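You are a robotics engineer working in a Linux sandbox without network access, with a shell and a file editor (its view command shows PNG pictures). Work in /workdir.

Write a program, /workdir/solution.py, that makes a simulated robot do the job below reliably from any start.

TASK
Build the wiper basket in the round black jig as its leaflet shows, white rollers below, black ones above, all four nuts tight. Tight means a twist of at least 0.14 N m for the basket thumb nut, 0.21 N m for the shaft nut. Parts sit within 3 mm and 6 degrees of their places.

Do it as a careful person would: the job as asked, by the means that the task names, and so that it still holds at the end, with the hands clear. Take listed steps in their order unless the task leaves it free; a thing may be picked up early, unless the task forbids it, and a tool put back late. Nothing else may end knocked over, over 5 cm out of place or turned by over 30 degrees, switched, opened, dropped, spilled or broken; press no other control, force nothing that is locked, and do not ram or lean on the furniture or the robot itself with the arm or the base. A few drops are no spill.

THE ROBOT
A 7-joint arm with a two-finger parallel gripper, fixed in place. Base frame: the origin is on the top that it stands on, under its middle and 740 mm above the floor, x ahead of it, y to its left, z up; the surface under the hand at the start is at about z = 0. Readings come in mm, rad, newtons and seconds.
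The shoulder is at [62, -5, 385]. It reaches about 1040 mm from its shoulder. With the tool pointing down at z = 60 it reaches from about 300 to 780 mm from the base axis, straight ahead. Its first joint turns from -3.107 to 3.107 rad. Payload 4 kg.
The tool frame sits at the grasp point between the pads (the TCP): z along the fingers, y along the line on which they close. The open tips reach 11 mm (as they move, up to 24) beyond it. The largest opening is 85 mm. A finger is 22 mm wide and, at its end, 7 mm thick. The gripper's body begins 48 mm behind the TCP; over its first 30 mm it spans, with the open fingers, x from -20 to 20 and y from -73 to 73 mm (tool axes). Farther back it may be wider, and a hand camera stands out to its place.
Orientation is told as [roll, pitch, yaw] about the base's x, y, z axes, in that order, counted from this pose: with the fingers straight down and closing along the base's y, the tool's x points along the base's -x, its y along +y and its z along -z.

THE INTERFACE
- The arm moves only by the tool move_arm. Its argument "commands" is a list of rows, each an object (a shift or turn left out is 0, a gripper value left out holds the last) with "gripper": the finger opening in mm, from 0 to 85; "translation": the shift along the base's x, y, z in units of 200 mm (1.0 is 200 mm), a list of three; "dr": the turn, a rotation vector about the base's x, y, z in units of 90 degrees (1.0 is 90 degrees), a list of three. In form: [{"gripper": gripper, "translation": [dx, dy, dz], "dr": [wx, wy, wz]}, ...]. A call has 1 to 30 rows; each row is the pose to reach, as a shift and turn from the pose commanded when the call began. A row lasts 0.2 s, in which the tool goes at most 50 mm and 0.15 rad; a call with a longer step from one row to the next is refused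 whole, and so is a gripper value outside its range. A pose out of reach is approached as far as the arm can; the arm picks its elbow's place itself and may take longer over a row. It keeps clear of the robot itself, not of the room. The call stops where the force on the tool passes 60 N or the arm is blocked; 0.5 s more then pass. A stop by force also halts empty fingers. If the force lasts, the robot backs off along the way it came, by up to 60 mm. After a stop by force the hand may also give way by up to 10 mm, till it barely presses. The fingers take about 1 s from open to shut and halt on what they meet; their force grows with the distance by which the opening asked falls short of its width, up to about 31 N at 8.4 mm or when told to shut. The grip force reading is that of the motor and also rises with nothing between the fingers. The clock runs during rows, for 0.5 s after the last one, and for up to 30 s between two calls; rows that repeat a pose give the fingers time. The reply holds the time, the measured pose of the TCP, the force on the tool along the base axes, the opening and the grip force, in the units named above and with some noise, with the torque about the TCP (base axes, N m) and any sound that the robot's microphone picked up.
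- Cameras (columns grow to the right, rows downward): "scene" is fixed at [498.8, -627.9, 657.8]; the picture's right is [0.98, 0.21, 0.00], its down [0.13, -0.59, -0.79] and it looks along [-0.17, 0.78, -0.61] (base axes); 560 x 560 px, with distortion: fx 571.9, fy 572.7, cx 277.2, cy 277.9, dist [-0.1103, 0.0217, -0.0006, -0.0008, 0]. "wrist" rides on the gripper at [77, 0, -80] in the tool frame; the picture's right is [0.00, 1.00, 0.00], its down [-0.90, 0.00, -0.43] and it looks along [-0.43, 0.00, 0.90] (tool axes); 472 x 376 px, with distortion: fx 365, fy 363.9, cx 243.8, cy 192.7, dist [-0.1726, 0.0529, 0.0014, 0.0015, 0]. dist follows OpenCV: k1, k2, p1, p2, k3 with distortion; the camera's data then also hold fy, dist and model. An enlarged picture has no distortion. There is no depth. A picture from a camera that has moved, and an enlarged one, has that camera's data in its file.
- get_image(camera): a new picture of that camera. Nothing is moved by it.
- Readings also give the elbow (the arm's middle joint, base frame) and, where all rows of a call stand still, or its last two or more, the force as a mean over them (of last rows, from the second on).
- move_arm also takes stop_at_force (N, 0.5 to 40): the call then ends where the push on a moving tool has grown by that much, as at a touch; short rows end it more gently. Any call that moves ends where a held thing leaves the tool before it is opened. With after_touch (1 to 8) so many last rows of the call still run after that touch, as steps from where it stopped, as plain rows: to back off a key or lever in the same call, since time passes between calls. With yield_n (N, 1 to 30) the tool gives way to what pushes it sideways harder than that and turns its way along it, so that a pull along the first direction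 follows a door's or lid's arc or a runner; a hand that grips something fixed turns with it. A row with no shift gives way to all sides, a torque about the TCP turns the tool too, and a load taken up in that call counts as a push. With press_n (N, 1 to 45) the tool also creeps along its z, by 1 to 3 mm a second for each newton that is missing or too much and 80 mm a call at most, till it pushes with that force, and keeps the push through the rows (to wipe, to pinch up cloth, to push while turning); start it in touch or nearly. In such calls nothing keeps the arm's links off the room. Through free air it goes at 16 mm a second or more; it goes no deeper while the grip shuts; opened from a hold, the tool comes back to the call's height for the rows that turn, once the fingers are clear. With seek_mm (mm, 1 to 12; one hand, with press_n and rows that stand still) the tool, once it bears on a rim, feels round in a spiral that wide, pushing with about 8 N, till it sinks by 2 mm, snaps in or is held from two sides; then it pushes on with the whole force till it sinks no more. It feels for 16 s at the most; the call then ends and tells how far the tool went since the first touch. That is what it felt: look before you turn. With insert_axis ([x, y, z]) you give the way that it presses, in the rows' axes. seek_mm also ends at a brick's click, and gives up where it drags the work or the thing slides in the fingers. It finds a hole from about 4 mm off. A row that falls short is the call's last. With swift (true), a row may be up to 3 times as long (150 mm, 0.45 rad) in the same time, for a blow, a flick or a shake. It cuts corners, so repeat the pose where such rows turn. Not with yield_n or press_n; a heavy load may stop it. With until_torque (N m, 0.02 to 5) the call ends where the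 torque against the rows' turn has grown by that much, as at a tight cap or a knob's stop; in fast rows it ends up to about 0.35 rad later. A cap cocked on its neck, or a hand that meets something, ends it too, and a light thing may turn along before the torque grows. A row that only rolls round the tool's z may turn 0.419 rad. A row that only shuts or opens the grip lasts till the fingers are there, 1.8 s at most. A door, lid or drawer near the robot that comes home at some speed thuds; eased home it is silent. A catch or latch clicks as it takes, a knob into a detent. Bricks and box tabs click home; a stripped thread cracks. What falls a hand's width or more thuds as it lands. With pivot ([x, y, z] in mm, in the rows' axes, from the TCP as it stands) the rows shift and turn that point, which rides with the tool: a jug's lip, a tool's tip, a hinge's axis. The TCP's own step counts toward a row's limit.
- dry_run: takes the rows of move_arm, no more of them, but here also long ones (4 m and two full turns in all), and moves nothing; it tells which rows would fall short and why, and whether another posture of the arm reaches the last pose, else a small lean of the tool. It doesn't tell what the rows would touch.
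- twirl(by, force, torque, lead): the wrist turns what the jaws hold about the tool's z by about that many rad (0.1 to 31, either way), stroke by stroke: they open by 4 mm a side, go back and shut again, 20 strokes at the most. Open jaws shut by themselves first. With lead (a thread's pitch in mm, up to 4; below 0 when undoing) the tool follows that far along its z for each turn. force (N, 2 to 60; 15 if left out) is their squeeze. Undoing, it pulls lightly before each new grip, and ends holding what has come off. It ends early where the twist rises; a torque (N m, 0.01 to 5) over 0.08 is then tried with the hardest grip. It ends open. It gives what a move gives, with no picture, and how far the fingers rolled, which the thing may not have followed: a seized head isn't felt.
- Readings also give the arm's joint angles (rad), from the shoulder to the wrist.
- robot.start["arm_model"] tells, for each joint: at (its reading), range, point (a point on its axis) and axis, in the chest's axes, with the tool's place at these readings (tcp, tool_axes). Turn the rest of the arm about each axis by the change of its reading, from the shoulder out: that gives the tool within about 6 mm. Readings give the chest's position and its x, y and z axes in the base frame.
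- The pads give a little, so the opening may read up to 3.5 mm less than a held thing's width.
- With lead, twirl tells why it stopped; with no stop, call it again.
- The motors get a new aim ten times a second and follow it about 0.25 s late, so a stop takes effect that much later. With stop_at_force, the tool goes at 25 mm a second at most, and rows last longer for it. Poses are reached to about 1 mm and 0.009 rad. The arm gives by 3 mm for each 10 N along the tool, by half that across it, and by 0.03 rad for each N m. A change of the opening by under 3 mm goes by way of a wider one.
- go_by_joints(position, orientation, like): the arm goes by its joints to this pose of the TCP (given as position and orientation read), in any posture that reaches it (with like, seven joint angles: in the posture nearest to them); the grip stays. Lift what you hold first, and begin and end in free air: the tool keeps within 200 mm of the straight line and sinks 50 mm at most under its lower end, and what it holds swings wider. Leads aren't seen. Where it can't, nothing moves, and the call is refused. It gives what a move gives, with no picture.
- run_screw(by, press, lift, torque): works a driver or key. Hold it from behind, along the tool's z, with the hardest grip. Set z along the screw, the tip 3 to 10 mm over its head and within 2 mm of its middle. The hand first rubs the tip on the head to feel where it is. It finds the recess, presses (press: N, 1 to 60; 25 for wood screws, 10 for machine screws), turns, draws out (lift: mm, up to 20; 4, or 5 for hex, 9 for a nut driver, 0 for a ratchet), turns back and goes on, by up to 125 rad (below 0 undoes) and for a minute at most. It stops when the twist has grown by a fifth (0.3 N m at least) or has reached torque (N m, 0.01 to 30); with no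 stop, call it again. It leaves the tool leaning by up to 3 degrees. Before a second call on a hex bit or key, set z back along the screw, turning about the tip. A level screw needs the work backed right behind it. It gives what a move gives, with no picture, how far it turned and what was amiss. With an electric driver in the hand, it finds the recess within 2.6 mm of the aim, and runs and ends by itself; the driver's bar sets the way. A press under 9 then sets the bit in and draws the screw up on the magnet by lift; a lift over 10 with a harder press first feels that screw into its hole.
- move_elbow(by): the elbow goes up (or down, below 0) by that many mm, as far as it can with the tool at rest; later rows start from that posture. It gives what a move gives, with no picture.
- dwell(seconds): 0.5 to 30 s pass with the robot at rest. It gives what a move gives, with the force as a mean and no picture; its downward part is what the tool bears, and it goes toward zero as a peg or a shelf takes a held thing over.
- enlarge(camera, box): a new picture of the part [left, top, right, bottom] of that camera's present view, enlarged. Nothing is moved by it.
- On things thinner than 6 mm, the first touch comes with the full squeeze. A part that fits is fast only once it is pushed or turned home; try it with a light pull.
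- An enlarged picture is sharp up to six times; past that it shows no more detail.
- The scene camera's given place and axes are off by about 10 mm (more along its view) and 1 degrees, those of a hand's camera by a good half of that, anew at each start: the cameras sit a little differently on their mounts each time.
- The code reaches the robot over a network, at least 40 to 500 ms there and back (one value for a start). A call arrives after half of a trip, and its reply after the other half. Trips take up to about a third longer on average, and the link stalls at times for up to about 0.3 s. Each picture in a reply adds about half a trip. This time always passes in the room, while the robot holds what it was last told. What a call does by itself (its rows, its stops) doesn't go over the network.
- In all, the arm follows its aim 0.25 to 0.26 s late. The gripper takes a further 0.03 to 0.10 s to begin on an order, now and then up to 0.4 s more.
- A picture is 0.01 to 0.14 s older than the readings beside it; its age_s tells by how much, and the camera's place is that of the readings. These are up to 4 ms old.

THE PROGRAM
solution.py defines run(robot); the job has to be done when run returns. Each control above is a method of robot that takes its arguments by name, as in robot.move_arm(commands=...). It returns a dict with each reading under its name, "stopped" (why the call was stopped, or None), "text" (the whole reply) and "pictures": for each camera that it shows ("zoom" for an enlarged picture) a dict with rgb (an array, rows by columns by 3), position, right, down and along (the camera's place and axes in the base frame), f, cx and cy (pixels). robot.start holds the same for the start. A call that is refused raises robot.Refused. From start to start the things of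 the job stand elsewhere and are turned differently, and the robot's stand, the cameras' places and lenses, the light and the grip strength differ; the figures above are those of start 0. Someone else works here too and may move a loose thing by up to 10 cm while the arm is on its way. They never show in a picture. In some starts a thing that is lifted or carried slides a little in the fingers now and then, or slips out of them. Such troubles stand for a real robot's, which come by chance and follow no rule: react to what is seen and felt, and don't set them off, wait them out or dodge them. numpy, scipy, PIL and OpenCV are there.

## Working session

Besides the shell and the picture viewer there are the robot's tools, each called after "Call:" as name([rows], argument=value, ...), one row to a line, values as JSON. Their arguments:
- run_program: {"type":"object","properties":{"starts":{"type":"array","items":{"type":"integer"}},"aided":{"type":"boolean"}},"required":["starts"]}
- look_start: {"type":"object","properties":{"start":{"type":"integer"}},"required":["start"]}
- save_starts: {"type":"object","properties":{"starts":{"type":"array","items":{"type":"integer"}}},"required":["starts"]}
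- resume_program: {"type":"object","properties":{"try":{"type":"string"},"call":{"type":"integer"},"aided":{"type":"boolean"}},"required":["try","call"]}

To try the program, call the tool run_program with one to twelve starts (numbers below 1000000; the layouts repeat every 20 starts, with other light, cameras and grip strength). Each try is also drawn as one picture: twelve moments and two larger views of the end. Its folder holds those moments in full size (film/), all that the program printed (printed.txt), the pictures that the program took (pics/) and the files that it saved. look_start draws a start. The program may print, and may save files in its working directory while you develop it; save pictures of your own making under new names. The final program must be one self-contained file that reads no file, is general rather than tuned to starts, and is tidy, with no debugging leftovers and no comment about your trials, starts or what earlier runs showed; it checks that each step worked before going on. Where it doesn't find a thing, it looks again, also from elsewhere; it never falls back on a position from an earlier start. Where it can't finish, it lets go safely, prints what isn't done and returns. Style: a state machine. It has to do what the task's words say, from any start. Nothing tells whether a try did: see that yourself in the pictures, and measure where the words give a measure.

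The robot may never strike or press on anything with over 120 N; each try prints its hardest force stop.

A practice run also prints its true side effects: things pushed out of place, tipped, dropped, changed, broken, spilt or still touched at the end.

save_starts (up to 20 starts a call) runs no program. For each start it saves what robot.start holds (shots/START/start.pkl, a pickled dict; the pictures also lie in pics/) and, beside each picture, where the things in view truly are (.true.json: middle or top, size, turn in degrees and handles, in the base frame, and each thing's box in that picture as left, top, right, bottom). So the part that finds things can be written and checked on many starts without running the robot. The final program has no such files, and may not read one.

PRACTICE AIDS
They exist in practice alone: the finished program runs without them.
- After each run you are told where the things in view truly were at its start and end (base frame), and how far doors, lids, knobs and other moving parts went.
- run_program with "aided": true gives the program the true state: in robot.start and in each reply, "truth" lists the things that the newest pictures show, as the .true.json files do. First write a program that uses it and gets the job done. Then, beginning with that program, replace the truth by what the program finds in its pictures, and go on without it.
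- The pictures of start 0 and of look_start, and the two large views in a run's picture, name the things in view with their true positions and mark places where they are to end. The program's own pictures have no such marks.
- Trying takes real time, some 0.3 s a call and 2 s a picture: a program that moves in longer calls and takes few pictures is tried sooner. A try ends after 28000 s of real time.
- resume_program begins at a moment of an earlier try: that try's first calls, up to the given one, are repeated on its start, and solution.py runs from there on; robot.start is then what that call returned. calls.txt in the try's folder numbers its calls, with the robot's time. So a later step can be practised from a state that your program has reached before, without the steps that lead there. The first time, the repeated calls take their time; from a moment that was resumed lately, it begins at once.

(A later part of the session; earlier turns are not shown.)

Call:
run_program(starts=[9004,9106,9208,9310,9412,9514,9616,9718,9820,9922,10029,10133])

```text
start 9004: the program ran to its end; ended at 2583 s after 725 calls; force stops 0; side effects: none; picture: runs/039_start9004/film.png
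truly, at the start (base frame, mm): rod cage middle [916.0, 332.0, 77.0], turned 11.0 degrees; steel spider middle [693.0, 383.0, 9.0], turned 114.0 degrees; steel spider middle [773.0, 226.0, 9.0], turned 122.0 degrees; white wiper roller middle [663.0, 66.0, 25.0], turned 87.0 degrees; white wiper roller middle [363.0, -31.0, 25.0], turned -30.0 degrees; white wiper roller middle [623.0, 229.0, 33.0], turned -5.0 degrees; black wiper roller middle [527.0, 324.0, 25.0], turned -112.0 degrees; black wiper roller middle [352.0, 226.0, 25.0], turned -98.0 degrees; black wiper roller middle [467.0, 263.0, 25.0], turned -98.0 degrees; spacer tube middle [508.0, 99.0, 19.0], turned -41.0 degrees; spreader dish middle [721.0, 123.0, 7.0], turned 116.0 degrees; basket thumb nut middle [503.0, -107.0, 8.0], turned 105.0 degrees; basket thumb nut middle [437.0, 50.0, 8.0], turned 156.0 degrees; basket thumb nut middle [534.0, 197.0, 8.0], turned -44.0 degrees; shaft nut middle [603.0, 337.0, 13.0], turned -139.0 degrees; roller peg stand middle [541.0, 4.0, 11.0], turned -135.0 degrees
truly, at the end (base frame, mm): rod cage middle [618.0, 245.0, 85.0], turned -16.0 degrees; steel spider middle [604.0, 231.0, 129.0], turned 103.0 degrees; steel spider middle [604.0, 231.0, 73.0], turned 104.0 degrees; white wiper roller middle [628.0, 280.0, 38.0], turned 104.0 degrees; white wiper roller middle [568.0, 222.0, 38.0], turned -23.0 degrees; white wiper roller middle [648.0, 199.0, 38.0], turned -46.0 degrees; black wiper roller middle [649.0, 199.0, 94.0], turned -163.0 degrees; black wiper roller middle [569.0, 223.0, 94.0], turned -106.0 degrees; black wiper roller middle [628.0, 279.0, 94.0], turned -88.0 degrees; spreader dish middle [615.0, 234.0, 144.0], turned 117.0 degrees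; basket thumb nut middle [569.0, 222.0, 134.0], turned 0.0 degrees; basket thumb nut middle [628.0, 280.0, 134.0], turned -108.0 degrees; basket thumb nut middle [648.0, 199.0, 134.0], turned -95.0 degrees; shaft nut middle [615.0, 234.0, 164.0], turned -170.0 degrees; roller peg stand middle [541.0, 4.0, 11.0], turned -135.0 degrees; wiper basket leaflet middle [823.0, -27.0, 133.0], turned -135.0 degrees
fitted: rod cage
fitted: white roller
fitted: white roller
judge_grip: the white roller has slipped out of the fingers
the white roller has fallen
fitted: white roller
fitted: spider
fitted: spacer tube
fitted: black roller
fitted: black roller
fitted: black roller
fitted: spider
the thumb nut has stood 0.44 N m; 0.14 N m is asked
fitted: thumb nut
grasp: the fingers shut to 0 mm, not on the thumb nut
the thumb nut has stood 0.39 N m; 0.14 N m is asked
fitted: thumb nut
the thumb nut has stood 0.38 N m; 0.14 N m is asked
fitted: thumb nut
grasp: the arm did not get there (stopped in row 5: the held thing left the tool; the commanded pose is now the measured one)
the spreader dish has fallen
fitted: spreader dish
the shaft nut has stood 0.40 N m; 0.21 N m is asked
fitted: shaft nut
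The basket is built and all four nuts are tight.

start 9106: the program ran to its end; ended at 1712 s after 699 calls; force stops 0; side effects: none; picture: runs/039_start9106/film.png
truly, at the start (base frame, mm): rod cage middle [693.0, -391.0, 77.0], turned -57.0 degrees; steel spider middle [643.0, -198.0, 9.0], turned 49.0 degrees; steel spider middle [494.0, -336.0, 9.0], turned 68.0 degrees; white wiper roller middle [151.0, -527.0, 25.0], turned -3.0 degrees; white wiper roller middle [347.0, -195.0, 25.0], turned 0.0 degrees; white wiper roller middle [413.0, -165.0, 12.0], turned -9.0 degrees; black wiper roller middle [262.0, -245.0, 25.0], turned -52.0 degrees; black wiper roller middle [334.0, -449.0, 25.0], turned -118.0 degrees; black wiper roller middle [183.0, -466.0, 25.0], turned 47.0 degrees; spacer tube middle [131.0, -232.0, 19.0], turned -52.0 degrees; spreader dish middle [325.0, -349.0, 7.0], turned 126.0 degrees; basket thumb nut middle [269.0, -193.0, 8.0], turned -39.0 degrees; basket thumb nut middle [434.0, -80.0, 8.0], turned -72.0 degrees; basket thumb nut middle [49.0, -227.0, 8.0], turned 38.0 degrees; shaft nut middle [248.0, -464.0, 13.0], turned 151.0 degrees
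truly, at the end (base frame, mm): rod cage middle [410.0, -264.0, 85.0], turned -61.0 degrees; steel spider middle [390.0, -264.0, 129.0], turned 58.0 degrees; steel spider middle [389.0, -264.0, 73.0], turned 59.0 degrees; white wiper roller middle [399.0, -319.0, 38.0], turned 148.0 degrees; white wiper roller middle [442.0, -247.0, 38.0], turned -95.0 degrees; white wiper roller middle [358.0, -246.0, 38.0], turned 54.0 degrees; black wiper roller middle [442.0, -247.0, 94.0], turned -2.0 degrees; black wiper roller middle [359.0, -246.0, 94.0], turned 150.0 degrees; black wiper roller middle [399.0, -319.0, 94.0], turned 85.0 degrees; spreader dish middle [400.0, -270.0, 144.0], turned -140.0 degrees; basket thumb nut middle [442.0, -247.0, 134.0], turned 56.0 degrees; basket thumb nut middle [359.0, -245.0, 134.0], turned -91.0 degrees; basket thumb nut middle [399.0, -318.0, 134.0], turned 31.0 degrees; shaft nut middle [400.0, -270.0, 164.0], turned 52.0 degrees; wiper basket leaflet middle [400.0, -599.0, 133.0], turned 180.0 degrees; roller peg stand middle [185.0, -380.0, 11.0], turned 180.0 degrees
fitted: rod cage
fitted: white roller
fitted: white roller
fitted: white roller
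fitted: spider
fitted: spacer tube
fitted: black roller
align: the arm did not get there (stopped in row 7: the held thing left the tool; the commanded pose is now the measured one)
the black roller has fallen
fitted: black roller
fitted: black roller
fitted: spider
the thumb nut has stood 0.32 N m; 0.14 N m is asked
fitted: thumb nut
the thumb nut has stood 0.32 N m; 0.14 N m is asked
fitted: thumb nut
the thumb nut has stood 0.28 N m; 0.14 N m is asked
fitted: thumb nut
fitted: spreader dish
the shaft nut has stood 0.43 N m; 0.21 N m is asked
fitted: shaft nut
The basket is built and all four nuts are tight.

start 9208: the program ran to its end; ended at 1555 s after 594 calls; force stops 0; side effects: none; picture: runs/039_start9208/film.png
truly, at the start (base frame, mm): rod cage middle [813.0, 212.0, 77.0], turned -64.0 degrees; steel spider middle [660.0, 314.0, 9.0], turned -54.0 degrees; steel spider middle [697.0, 119.0, 9.0], turned -141.0 degrees; white wiper roller middle [342.0, 158.0, 25.0], turned 3.0 degrees; white wiper roller middle [633.0, -7.0, 25.0], turned 73.0 degrees; white wiper roller middle [339.0, -109.0, 25.0], turned 151.0 degrees; black wiper roller middle [527.0, -127.0, 25.0], turned 150.0 degrees; black wiper roller middle [520.0, 192.0, 33.0], turned -160.0 degrees; black wiper roller middle [597.0, -57.0, 25.0], turned -30.0 degrees; spacer tube middle [421.0, 201.0, 19.0], turned 5.0 degrees; spreader dish middle [583.0, 44.0, 7.0], turned 60.0 degrees; basket thumb nut middle [435.0, 85.0, 8.0], turned -47.0 degrees; basket thumb nut middle [396.0, 32.0, 8.0], turned -91.0 degrees; basket thumb nut middle [287.0, 130.0, 8.0], turned -34.0 degrees; shaft nut middle [330.0, 26.0, 13.0], turned 36.0 degrees; roller peg stand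 middle [470.0, -67.0, 11.0], turned -135.0 degrees
truly, at the end (base frame, mm): rod cage middle [547.0, 174.0, 85.0], turned -15.0 degrees; steel spider middle [547.0, 174.0, 129.0], turned -16.0 degrees; steel spider middle [552.0, 154.0, 73.0], turned -136.0 degrees; white wiper roller middle [557.0, 209.0, 38.0], turned 5.0 degrees; white wiper roller middle [578.0, 128.0, 38.0], turned 58.0 degrees; white wiper roller middle [497.0, 151.0, 38.0], turned -167.0 degrees; black wiper roller middle [498.0, 151.0, 94.0], turned -150.0 degrees; black wiper roller middle [577.0, 128.0, 94.0], turned 157.0 degrees; black wiper roller middle [556.0, 209.0, 94.0], turned -99.0 degrees; spreader dish middle [544.0, 163.0, 144.0], turned 129.0 degrees; basket thumb nut middle [577.0, 129.0, 134.0], turned -105.0 degrees; basket thumb nut middle [556.0, 209.0, 134.0], turned -21.0 degrees; basket thumb nut middle [497.0, 151.0, 134.0], turned -49.0 degrees; shaft nut middle [544.0, 163.0, 164.0], turned 21.0 degrees; roller peg stand middle [470.0, -67.0, 11.0], turned -135.0 degrees; wiper basket leaflet middle [770.0, -80.0, 133.0], turned -135.0 degrees
fitted: rod cage
fitted: white roller
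fitted: white roller
fitted: white roller
fitted: spider
fitted: spacer tube
fitted: black roller
fitted: black roller
fitted: black roller
fitted: spider
the thumb nut has stood 0.31 N m; 0.14 N m is asked
fitted: thumb nut
the thumb nut has stood 0.28 N m; 0.14 N m is asked
fitted: thumb nut
the thumb nut has stood 0.29 N m; 0.14 N m is asked
fitted: thumb nut
fitted: spreader dish
the shaft nut has stood 0.38 N m; 0.21 N m is asked
fitted: shaft nut
The basket is built and all four nuts are tight.

start 9310: the program ran to its end; ended at 1617 s after 623 calls; force stops 0; side effects: none; picture: runs/039_start9310/film.png
truly, at the start (base frame, mm): rod cage middle [826.0, 296.0, 77.0], turned 88.0 degrees; steel spider middle [484.0, 326.0, 9.0], turned 116.0 degrees; steel spider middle [735.0, 171.0, 9.0], turned -149.0 degrees; white wiper roller middle [573.0, 25.0, 25.0], turned 11.0 degrees; white wiper roller middle [554.0, 206.0, 33.0], turned 29.0 degrees; white wiper roller middle [355.0, -75.0, 25.0], turned 56.0 degrees; black wiper roller middle [320.0, -15.0, 25.0], turned -18.0 degrees; black wiper roller middle [453.0, 108.0, 25.0], turned 73.0 degrees; black wiper roller middle [574.0, 135.0, 33.0], turned 28.0 degrees; spacer tube middle [621.0, 194.0, 19.0], turned 108.0 degrees; spreader dish middle [637.0, 288.0, 7.0], turned -167.0 degrees; basket thumb nut middle [521.0, 78.0, 8.0], turned -95.0 degrees; basket thumb nut middle [424.0, 0.0, 8.0], turned 106.0 degrees; basket thumb nut middle [625.0, 53.0, 8.0], turned -148.0 degrees; shaft nut middle [531.0, -135.0, 13.0], turned -52.0 degrees
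truly, at the end (base frame, mm): rod cage middle [533.0, 160.0, 85.0], turned 104.0 degrees; steel spider middle [533.0, 160.0, 73.0], turned 104.0 degrees; steel spider middle [553.0, 155.0, 129.0], turned -136.0 degrees; white wiper roller middle [557.0, 210.0, 38.0], turned 40.0 degrees; white wiper roller middle [577.0, 129.0, 38.0], turned 7.0 degrees; white wiper roller middle [497.0, 151.0, 38.0], turned 137.0 degrees; black wiper roller middle [498.0, 151.0, 94.0], turned 0.0 degrees; black wiper roller middle [577.0, 129.0, 94.0], turned -18.0 degrees; black wiper roller middle [557.0, 209.0, 94.0], turned 62.0 degrees; spreader dish middle [544.0, 163.0, 144.0], turned -180.0 degrees; basket thumb nut middle [577.0, 129.0, 134.0], turned 178.0 degrees; basket thumb nut middle [497.0, 151.0, 134.0], turned 13.0 degrees; basket thumb nut middle [557.0, 209.0, 134.0], turned -162.0 degrees; shaft nut middle [544.0, 163.0, 164.0], turned -11.0 degrees; wiper basket leaflet middle [777.0, -69.0, 133.0], turned -135.0 degrees; roller peg stand middle [470.0, -67.0, 11.0], turned -135.0 degrees
fitted: rod cage
fitted: white roller
fitted: white roller
fitted: white roller
fitted: spider
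fitted: spacer tube
fitted: black roller
fitted: black roller
fitted: black roller
fitted: spider
the thumb nut has stood 0.23 N m; 0.14 N m is asked
fitted: thumb nut
the thumb nut has stood 0.26 N m; 0.14 N m is asked
fitted: thumb nut
the thumb nut has stood 0.26 N m; 0.14 N m is asked
fitted: thumb nut
fitted: spreader dish
the shaft nut has stood 0.39 N m; 0.21 N m is asked
fitted: shaft nut
The basket is built and all four nuts are tight.

start 9412: the simulator could not run this start; take another

start 9514: the program ran to its end; ended at 1822 s after 730 calls; force stops 0; side effects: none; picture: runs/039_start9514/film.png
truly, at the start (base frame, mm): rod cage middle [788.0, 198.0, 77.0], turned -132.0 degrees; steel spider middle [646.0, 155.0, 9.0], turned -37.0 degrees; steel spider middle [383.0, 184.0, 9.0], turned 121.0 degrees; white wiper roller middle [470.0, 94.0, 33.0], turned 155.0 degrees; white wiper roller middle [500.0, -42.0, 25.0], turned -104.0 degrees; white wiper roller middle [587.0, 95.0, 25.0], turned 157.0 degrees; black wiper roller middle [641.0, 41.0, 25.0], turned 81.0 degrees; black wiper roller middle [226.0, -36.0, 25.0], turned -6.0 degrees; black wiper roller middle [254.0, 24.0, 25.0], turned -81.0 degrees; spacer tube middle [458.0, -12.0, 19.0], turned 62.0 degrees; spreader dish middle [348.0, -30.0, 7.0], turned 67.0 degrees; basket thumb nut middle [536.0, -11.0, 8.0], turned 14.0 degrees; basket thumb nut middle [544.0, 172.0, 8.0], turned -47.0 degrees; basket thumb nut middle [166.0, -103.0, 8.0], turned -161.0 degrees; shaft nut middle [295.0, 126.0, 13.0], turned 67.0 degrees; wiper basket leaflet middle [703.0, -161.0, 133.0], turned -135.0 degrees
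truly, at the end (base frame, mm): rod cage middle [481.0, 84.0, 85.0], turned -135.0 degrees; steel spider middle [477.0, 104.0, 129.0], turned -16.0 degrees; steel spider middle [461.0, 89.0, 73.0], turned 104.0 degrees; white wiper roller middle [426.0, 80.0, 38.0], turned 85.0 degrees; white wiper roller middle [486.0, 139.0, 38.0], turned -72.0 degrees; white wiper roller middle [507.0, 59.0, 38.0], turned 168.0 degrees; black wiper roller middle [506.0, 58.0, 94.0], turned 61.0 degrees; black wiper roller middle [486.0, 138.0, 94.0], turned 24.0 degrees; black wiper roller middle [427.0, 80.0, 94.0], turned -165.0 degrees; spreader dish middle [473.0, 92.0, 144.0], turned 102.0 degrees; basket thumb nut middle [507.0, 58.0, 134.0], turned 4.0 degrees; basket thumb nut middle [486.0, 139.0, 134.0], turned 3.0 degrees; basket thumb nut middle [427.0, 80.0, 134.0], turned -118.0 degrees; shaft nut middle [473.0, 92.0, 164.0], turned 29.0 degrees; roller peg stand middle [400.0, -138.0, 11.0], turned -135.0 degrees; wiper basket leaflet middle [703.0, -161.0, 133.0], turned -135.0 degrees
fitted: rod cage
fitted: white roller
fitted: white roller
fitted: white roller
fitted: spider
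fitted: spacer tube
fitted: black roller
judge_grip: the black roller has slipped out of the fingers
the black roller has fallen
fitted: black roller
fitted: black roller
fitted: spider
the thumb nut has stood 0.35 N m; 0.14 N m is asked
fitted: thumb nut
the thumb nut has stood 0.32 N m; 0.14 N m is asked
fitted: thumb nut
the thumb nut has stood 0.28 N m; 0.14 N m is asked
fitted: thumb nut
fitted: spreader dish
the shaft nut has stood 0.39 N m; 0.21 N m is asked
fitted: shaft nut
The basket is built and all four nuts are tight.

start 9616: the program ran to its end; ended at 1778 s after 736 calls; force stops 0; side effects: none; picture: runs/039_start9616/film.png
truly, at the start (base frame, mm): rod cage middle [829.0, 338.0, 77.0], turned -149.0 degrees; steel spider middle [566.0, 364.0, 9.0], turned 158.0 degrees; steel spider middle [652.0, 178.0, 9.0], turned -110.0 degrees; white wiper roller middle [490.0, 107.0, 12.0], turned -15.0 degrees; white wiper roller middle [351.0, -129.0, 25.0], turned -59.0 degrees; white wiper roller middle [460.0, 184.0, 33.0], turned -104.0 degrees; black wiper roller middle [255.0, 155.0, 25.0], turned -148.0 degrees; black wiper roller middle [263.0, 47.0, 25.0], turned 116.0 degrees; black wiper roller middle [478.0, 42.0, 33.0], turned 88.0 degrees; spacer tube middle [532.0, 66.0, 19.0], turned 37.0 degrees; spreader dish middle [763.0, 231.0, 7.0], turned 51.0 degrees; basket thumb nut middle [420.0, -143.0, 8.0], turned -13.0 degrees; basket thumb nut middle [512.0, 287.0, 8.0], turned -57.0 degrees; basket thumb nut middle [424.0, 120.0, 8.0], turned -148.0 degrees; shaft nut middle [342.0, 61.0, 13.0], turned 130.0 degrees; wiper basket leaflet middle [731.0, -58.0, 133.0], turned -134.0 degrees
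truly, at the end (base frame, mm): rod cage middle [517.0, 189.0, 85.0], turned -136.0 degrees; steel spider middle [517.0, 190.0, 129.0], turned -136.0 degrees; steel spider middle [518.0, 189.0, 73.0], turned -136.0 degrees; white wiper roller middle [522.0, 244.0, 38.0], turned 100.0 degrees; white wiper roller middle [463.0, 186.0, 38.0], turned -18.0 degrees; white wiper roller middle [542.0, 164.0, 38.0], turned -142.0 degrees; black wiper roller middle [522.0, 245.0, 94.0], turned -158.0 degrees; black wiper roller middle [463.0, 186.0, 94.0], turned 118.0 degrees; black wiper roller middle [542.0, 164.0, 94.0], turned 78.0 degrees; spacer tube middle [509.0, 198.0, 101.0], turned 58.0 degrees; spreader dish middle [509.0, 198.0, 144.0], turned 46.0 degrees; basket thumb nut middle [463.0, 186.0, 134.0], turned -96.0 degrees; basket thumb nut middle [522.0, 244.0, 134.0], turned -105.0 degrees; basket thumb nut middle [543.0, 163.0, 134.0], turned 76.0 degrees; shaft nut middle [509.0, 198.0, 164.0], turned 146.0 degrees; roller peg stand middle [431.0, 11.0, 11.0], turned -142.0 degrees
fitted: rod cage
fitted: white roller
fitted: white roller
fitted: white roller
grasp: the fingers shut to 0 mm, not on the spider
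fitted: spider
fitted: spacer tube
fitted: black roller
fitted: black roller
fitted: black roller
fitted: spider
the thumb nut has stood 0.26 N m; 0.14 N m is asked
fitted: thumb nut
the thumb nut has stood 0.23 N m; 0.14 N m is asked
fitted: thumb nut
the thumb nut has stood 0.31 N m; 0.14 N m is asked
fitted: thumb nut
fitted: spreader dish
the shaft nut has stood 0.43 N m; 0.21 N m is asked
fitted: shaft nut
The basket is built and all four nuts are tight.

start 9718: the program ran to its end; ended at 1729 s after 662 calls; force stops 0; side effects: none; picture: runs/039_start9718/film.png
truly, at the start (base frame, mm): rod cage middle [728.0, 365.0, 77.0], turned -98.0 degrees; steel spider middle [485.0, 405.0, 9.0], turned 130.0 degrees; steel spider middle [612.0, 264.0, 9.0], turned 93.0 degrees; white wiper roller middle [337.0, -127.0, 25.0], turned -115.0 degrees; white wiper roller middle [347.0, 330.0, 25.0], turned 164.0 degrees; white wiper roller middle [496.0, 92.0, 12.0], turned 146.0 degrees; black wiper roller middle [472.0, 167.0, 33.0], turned -122.0 degrees; black wiper roller middle [418.0, -4.0, 33.0], turned -98.0 degrees; black wiper roller middle [321.0, 148.0, 25.0], turned 169.0 degrees; spacer tube middle [409.0, -81.0, 19.0], turned -137.0 degrees; spreader dish middle [551.0, 87.0, 7.0], turned -143.0 degrees; basket thumb nut middle [375.0, 245.0, 8.0], turned 39.0 degrees; basket thumb nut middle [668.0, 151.0, 8.0], turned -38.0 degrees; basket thumb nut middle [282.0, 76.0, 8.0], turned -48.0 degrees; shaft nut middle [233.0, 61.0, 13.0], turned -43.0 degrees; roller peg stand middle [402.0, 46.0, 11.0], turned -125.0 degrees
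truly, at the end (base frame, mm): rod cage middle [482.0, 225.0, 85.0], turned -136.0 degrees; steel spider middle [462.0, 231.0, 129.0], turned 103.0 degrees; steel spider middle [462.0, 231.0, 73.0], turned 104.0 degrees; white wiper roller middle [427.0, 222.0, 38.0], turned -72.0 degrees; white wiper roller middle [487.0, 280.0, 38.0], turned 141.0 degrees; white wiper roller middle [507.0, 199.0, 38.0], turned -109.0 degrees; black wiper roller middle [506.0, 199.0, 94.0], turned -163.0 degrees; black wiper roller middle [427.0, 222.0, 94.0], turned -20.0 degrees; black wiper roller middle [487.0, 280.0, 94.0], turned -177.0 degrees; spreader dish middle [474.0, 234.0, 144.0], turned -124.0 degrees; basket thumb nut middle [507.0, 199.0, 134.0], turned -3.0 degrees; basket thumb nut middle [487.0, 280.0, 134.0], turned -105.0 degrees; basket thumb nut middle [427.0, 222.0, 134.0], turned -71.0 degrees; shaft nut middle [474.0, 234.0, 164.0], turned -59.0 degrees; roller peg stand middle [402.0, 46.0, 11.0], turned -125.0 degrees; wiper basket leaflet middle [709.0, -4.0, 133.0], turned -136.0 degrees
fitted: rod cage
fitted: white roller
fitted: white roller
fitted: white roller
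fitted: spider
fitted: spacer tube
fitted: black roller
fitted: black roller
fitted: black roller
fitted: spider
the thumb nut has stood 0.29 N m; 0.14 N m is asked
fitted: thumb nut
the thumb nut has stood 0.27 N m; 0.14 N m is asked
fitted: thumb nut
the thumb nut has stood 0.26 N m; 0.14 N m is asked
fitted: thumb nut
fitted: spreader dish
the shaft nut has stood 0.45 N m; 0.21 N m is asked
fitted: shaft nut
The basket is built and all four nuts are tight.

start 9820: the program ran to its end; ended at 1779 s after 614 calls; force stops 0; side effects: none; picture: runs/039_start9820/film.png
truly, at the start (base frame, mm): rod cage middle [170.0, 320.0, 77.0], turned 156.0 degrees; steel spider middle [181.0, 107.0, 9.0], turned 130.0 degrees; steel spider middle [284.0, 219.0, 9.0], turned -77.0 degrees; white wiper roller middle [581.0, -160.0, 25.0], turned 26.0 degrees; white wiper roller middle [448.0, -87.0, 25.0], turned 50.0 degrees; black wiper roller middle [412.0, -19.0, 25.0], turned 111.0 degrees; black wiper roller middle [643.0, 23.0, 25.0], turned -17.0 degrees; black wiper roller middle [398.0, 132.0, 25.0], turned -124.0 degrees; spacer tube middle [435.0, 76.0, 19.0], turned 40.0 degrees; spreader dish middle [451.0, 172.0, 7.0], turned 120.0 degrees; basket thumb nut middle [333.0, 132.0, 8.0], turned -61.0 degrees; basket thumb nut middle [407.0, -139.0, 8.0], turned -140.0 degrees; bleed screw middle [646.0, -244.0, 26.0], turned -45.0 degrees; manifold gauge middle [682.0, -281.0, 33.0], turned -45.0 degrees; amber vial middle [691.0, -199.0, 32.0], turned -45.0 degrees; vial stand middle [704.0, -223.0, 11.0], turned -45.0 degrees
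truly, at the end (base frame, mm): rod cage middle [321.0, 53.0, 85.0], turned 74.0 degrees; steel spider middle [321.0, 52.0, 73.0], turned 74.0 degrees; steel spider middle [335.0, 38.0, 129.0], turned -167.0 degrees; white wiper roller middle [343.0, 3.0, 38.0], turned 17.0 degrees; white wiper roller middle [367.0, 83.0, 38.0], turned 77.0 degrees; white wiper roller middle [287.0, 62.0, 38.0], turned 114.0 degrees; black wiper roller middle [368.0, 83.0, 94.0], turned 116.0 degrees; black wiper roller middle [344.0, 2.0, 94.0], turned -90.0 degrees; black wiper roller middle [287.0, 63.0, 94.0], turned -159.0 degrees; spacer tube middle [333.0, 49.0, 101.0], turned 29.0 degrees; spreader dish middle [332.0, 49.0, 144.0], turned -101.0 degrees; basket thumb nut middle [367.0, 83.0, 134.0], turned -107.0 degrees; basket thumb nut middle [344.0, 3.0, 134.0], turned -134.0 degrees; basket thumb nut middle [286.0, 63.0, 134.0], turned 176.0 degrees; shaft nut middle [332.0, 49.0, 164.0], turned 15.0 degrees; roller peg stand middle [562.0, -25.0, 11.0], turned -45.0 degrees
fitted: rod cage
fitted: white roller
fitted: white roller
fitted: white roller
fitted: spider
fitted: spacer tube
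fitted: black roller
fitted: black roller
fitted: black roller
fitted: spider
the thumb nut has stood 0.31 N m; 0.14 N m is asked
fitted: thumb nut
the thumb nut has stood 0.26 N m; 0.14 N m is asked
fitted: thumb nut
the thumb nut has stood 0.27 N m; 0.14 N m is asked
fitted: thumb nut
fitted: spreader dish
the shaft nut has stood 0.40 N m; 0.21 N m is asked
fitted: shaft nut
The basket is built and all four nuts are tight.

start 9922: the program ran to its end; ended at 1710 s after 682 calls; force stops 0; side effects: none; picture: runs/039_start9922/film.png
truly, at the start (base frame, mm): rod cage middle [346.0, 770.0, 77.0], turned -167.0 degrees; steel spider middle [208.0, 623.0, 9.0], turned 137.0 degrees; steel spider middle [402.0, 591.0, 9.0], turned 31.0 degrees; white wiper roller middle [307.0, 396.0, 12.0], turned -165.0 degrees; white wiper roller middle [249.0, 355.0, 25.0], turned -42.0 degrees; white wiper roller middle [221.0, 199.0, 25.0], turned -119.0 degrees; black wiper roller middle [290.0, 292.0, 25.0], turned 56.0 degrees; black wiper roller middle [271.0, 399.0, 12.0], turned -17.0 degrees; black wiper roller middle [120.0, 351.0, 25.0], turned -37.0 degrees; spacer tube middle [171.0, 214.0, 19.0], turned -2.0 degrees; spreader dish middle [417.0, 464.0, 7.0], turned -82.0 degrees; basket thumb nut middle [467.0, 353.0, 8.0], turned 19.0 degrees; basket thumb nut middle [395.0, 175.0, 8.0], turned -172.0 degrees; basket thumb nut middle [163.0, 469.0, 8.0], turned 24.0 degrees; shaft nut middle [412.0, 393.0, 13.0], turned -22.0 degrees; roller peg stand middle [380.0, 285.0, 11.0], turned -90.0 degrees
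truly, at the end (base frame, mm): rod cage middle [264.0, 490.0, 85.0], turned 149.0 degrees; steel spider middle [264.0, 490.0, 73.0], turned 148.0 degrees; steel spider middle [264.0, 511.0, 129.0], turned 28.0 degrees; white wiper roller middle [245.0, 458.0, 38.0], turned -34.0 degrees; white wiper roller middle [318.0, 499.0, 38.0], turned -68.0 degrees; white wiper roller middle [247.0, 542.0, 38.0], turned -51.0 degrees; black wiper roller middle [246.0, 542.0, 94.0], turned 104.0 degrees; black wiper roller middle [318.0, 499.0, 94.0], turned -84.0 degrees; black wiper roller middle [245.0, 459.0, 94.0], turned -43.0 degrees; spacer tube middle [270.0, 500.0, 101.0], turned 9.0 degrees; spreader dish middle [270.0, 500.0, 144.0], turned -89.0 degrees; basket thumb nut middle [247.0, 542.0, 134.0], turned -19.0 degrees; basket thumb nut middle [245.0, 459.0, 134.0], turned -176.0 degrees; basket thumb nut middle [318.0, 499.0, 134.0], turned -114.0 degrees; shaft nut middle [270.0, 500.0, 164.0], turned -46.0 degrees; roller peg stand middle [380.0, 285.0, 11.0], turned -90.0 degrees
approach: the black roller cannot be gripped where it is
fitted: rod cage
fitted: white roller
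fitted: white roller
fitted: white roller
fitted: spider
fitted: spacer tube
fitted: black roller
fitted: black roller
fitted: black roller
fitted: spider
the thumb nut has stood 0.27 N m; 0.14 N m is asked
fitted: thumb nut
the thumb nut has stood 0.25 N m; 0.14 N m is asked
fitted: thumb nut
the thumb nut has stood 0.24 N m; 0.14 N m is asked
fitted: thumb nut
fitted: spreader dish
the shaft nut has stood 0.34 N m; 0.21 N m is asked
fitted: shaft nut
The basket is built and all four nuts are tight.

start 10029: the program ran to its end; ended at 1693 s after 657 calls; force stops 0; side effects: none; picture: runs/039_start10029/film.png
truly, at the start (base frame, mm): rod cage middle [754.0, 285.0, 77.0], turned -150.0 degrees; steel spider middle [584.0, 428.0, 9.0], turned -64.0 degrees; steel spider middle [454.0, 354.0, 9.0], turned 147.0 degrees; white wiper roller middle [293.0, -2.0, 25.0], turned 146.0 degrees; white wiper roller middle [299.0, -120.0, 25.0], turned -49.0 degrees; white wiper roller middle [545.0, 233.0, 25.0], turned -35.0 degrees; black wiper roller middle [487.0, 204.0, 33.0], turned 148.0 degrees; black wiper roller middle [227.0, 209.0, 25.0], turned -36.0 degrees; black wiper roller middle [470.0, 111.0, 34.0], turned -130.0 degrees; spacer tube middle [287.0, 229.0, 19.0], turned 147.0 degrees; spreader dish middle [580.0, 51.0, 7.0], turned -135.0 degrees; basket thumb nut middle [317.0, 70.0, 8.0], turned 104.0 degrees; basket thumb nut middle [571.0, 193.0, 8.0], turned 101.0 degrees; basket thumb nut middle [351.0, 246.0, 8.0], turned -118.0 degrees; shaft nut middle [398.0, 50.0, 13.0], turned 55.0 degrees; wiper basket leaflet middle [696.0, -82.0, 133.0], turned -134.0 degrees
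truly, at the end (base frame, mm): rod cage middle [482.0, 154.0, 85.0], turned -136.0 degrees; steel spider middle [478.0, 174.0, 129.0], turned -16.0 degrees; steel spider middle [463.0, 160.0, 73.0], turned 104.0 degrees; white wiper roller middle [487.0, 209.0, 38.0], turned 164.0 degrees; white wiper roller middle [427.0, 150.0, 38.0], turned 18.0 degrees; white wiper roller middle [508.0, 128.0, 38.0], turned -63.0 degrees; black wiper roller middle [508.0, 128.0, 94.0], turned 108.0 degrees; black wiper roller middle [488.0, 209.0, 94.0], turned -43.0 degrees; black wiper roller middle [427.0, 150.0, 94.0], turned 133.0 degrees; spreader dish middle [474.0, 163.0, 144.0], turned 151.0 degrees; basket thumb nut middle [427.0, 151.0, 134.0], turned 101.0 degrees; basket thumb nut middle [507.0, 128.0, 134.0], turned 34.0 degrees; basket thumb nut middle [487.0, 209.0, 134.0], turned -83.0 degrees; shaft nut middle [474.0, 163.0, 164.0], turned 102.0 degrees; roller peg stand middle [400.0, -67.0, 11.0], turned -135.0 degrees; wiper basket leaflet middle [696.0, -82.0, 133.0], turned -134.0 degrees
fitted: rod cage
fitted: white roller
fitted: white roller
fitted: white roller
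fitted: spider
fitted: spacer tube
fitted: black roller
fitted: black roller
fitted: black roller
fitted: spider
the thumb nut has stood 0.25 N m; 0.14 N m is asked
fitted: thumb nut
the thumb nut has stood 0.24 N m; 0.14 N m is asked
fitted: thumb nut
the thumb nut has stood 0.23 N m; 0.14 N m is asked
fitted: thumb nut
fitted: spreader dish
the shaft nut has stood 0.38 N m; 0.21 N m is asked
fitted: shaft nut
The basket is built and all four nuts are tight.

start 10133: the program ran to its end; ended at 1587 s after 611 calls; force stops 0; side effects: none; picture: runs/039_start10133/film.png
truly, at the start (base frame, mm): rod cage middle [852.0, 343.0, 77.0], turned -103.0 degrees; steel spider middle [486.0, 407.0, 9.0], turned -118.0 degrees; steel spider middle [757.0, 218.0, 9.0], turned 47.0 degrees; white wiper roller middle [526.0, -95.0, 25.0], turned -145.0 degrees; white wiper roller middle [338.0, 252.0, 25.0], turned -150.0 degrees; white wiper roller middle [524.0, 134.0, 12.0], turned 166.0 degrees; black wiper roller middle [420.0, 127.0, 25.0], turned 45.0 degrees; black wiper roller middle [451.0, 95.0, 25.0], turned 26.0 degrees; black wiper roller middle [615.0, 346.0, 25.0], turned 64.0 degrees; spacer tube middle [433.0, -112.0, 19.0], turned 70.0 degrees; spreader dish middle [589.0, 70.0, 7.0], turned -156.0 degrees; basket thumb nut middle [292.0, 99.0, 8.0], turned 49.0 degrees; basket thumb nut middle [666.0, 299.0, 8.0], turned -169.0 degrees; basket thumb nut middle [340.0, 11.0, 8.0], turned -104.0 degrees; shaft nut middle [324.0, 319.0, 13.0], turned 85.0 degrees; spare seal tin middle [488.0, -177.0, 11.0], turned -121.0 degrees
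truly, at the end (base frame, mm): rod cage middle [552.0, 225.0, 85.0], turned -136.0 degrees; steel spider middle [553.0, 225.0, 73.0], turned -136.0 degrees; steel spider middle [533.0, 231.0, 129.0], turned 104.0 degrees; white wiper roller middle [497.0, 222.0, 38.0], turned -138.0 degrees; white wiper roller middle [557.0, 280.0, 38.0], turned -171.0 degrees; white wiper roller middle [577.0, 199.0, 38.0], turned -147.0 degrees; black wiper roller middle [557.0, 280.0, 94.0], turned 120.0 degrees; black wiper roller middle [498.0, 221.0, 94.0], turned 95.0 degrees; black wiper roller middle [577.0, 199.0, 94.0], turned 27.0 degrees; spacer tube middle [544.0, 234.0, 101.0], turned 104.0 degrees; spreader dish middle [544.0, 234.0, 144.0], turned -163.0 degrees; basket thumb nut middle [557.0, 280.0, 134.0], turned 99.0 degrees; basket thumb nut middle [577.0, 199.0, 134.0], turned 119.0 degrees; basket thumb nut middle [497.0, 222.0, 134.0], turned -117.0 degrees; shaft nut middle [544.0, 234.0, 164.0], turned 40.0 degrees; wiper basket leaflet middle [777.0, 1.0, 133.0], turned -135.0 degrees
fitted: rod cage
fitted: white roller
fitted: white roller
fitted: white roller
fitted: spider
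fitted: spacer tube
fitted: black roller
fitted: black roller
fitted: black roller
fitted: spider
the thumb nut has stood 0.28 N m; 0.14 N m is asked
fitted: thumb nut
the thumb nut has stood 0.26 N m; 0.14 N m is asked
fitted: thumb nut
the thumb nut has stood 0.26 N m; 0.14 N m is asked
fitted: thumb nut
fitted: spreader dish
the shaft nut has stood 0.40 N m; 0.21 N m is asked
fitted: shaft nut
The basket is built and all four nuts are tight.
```

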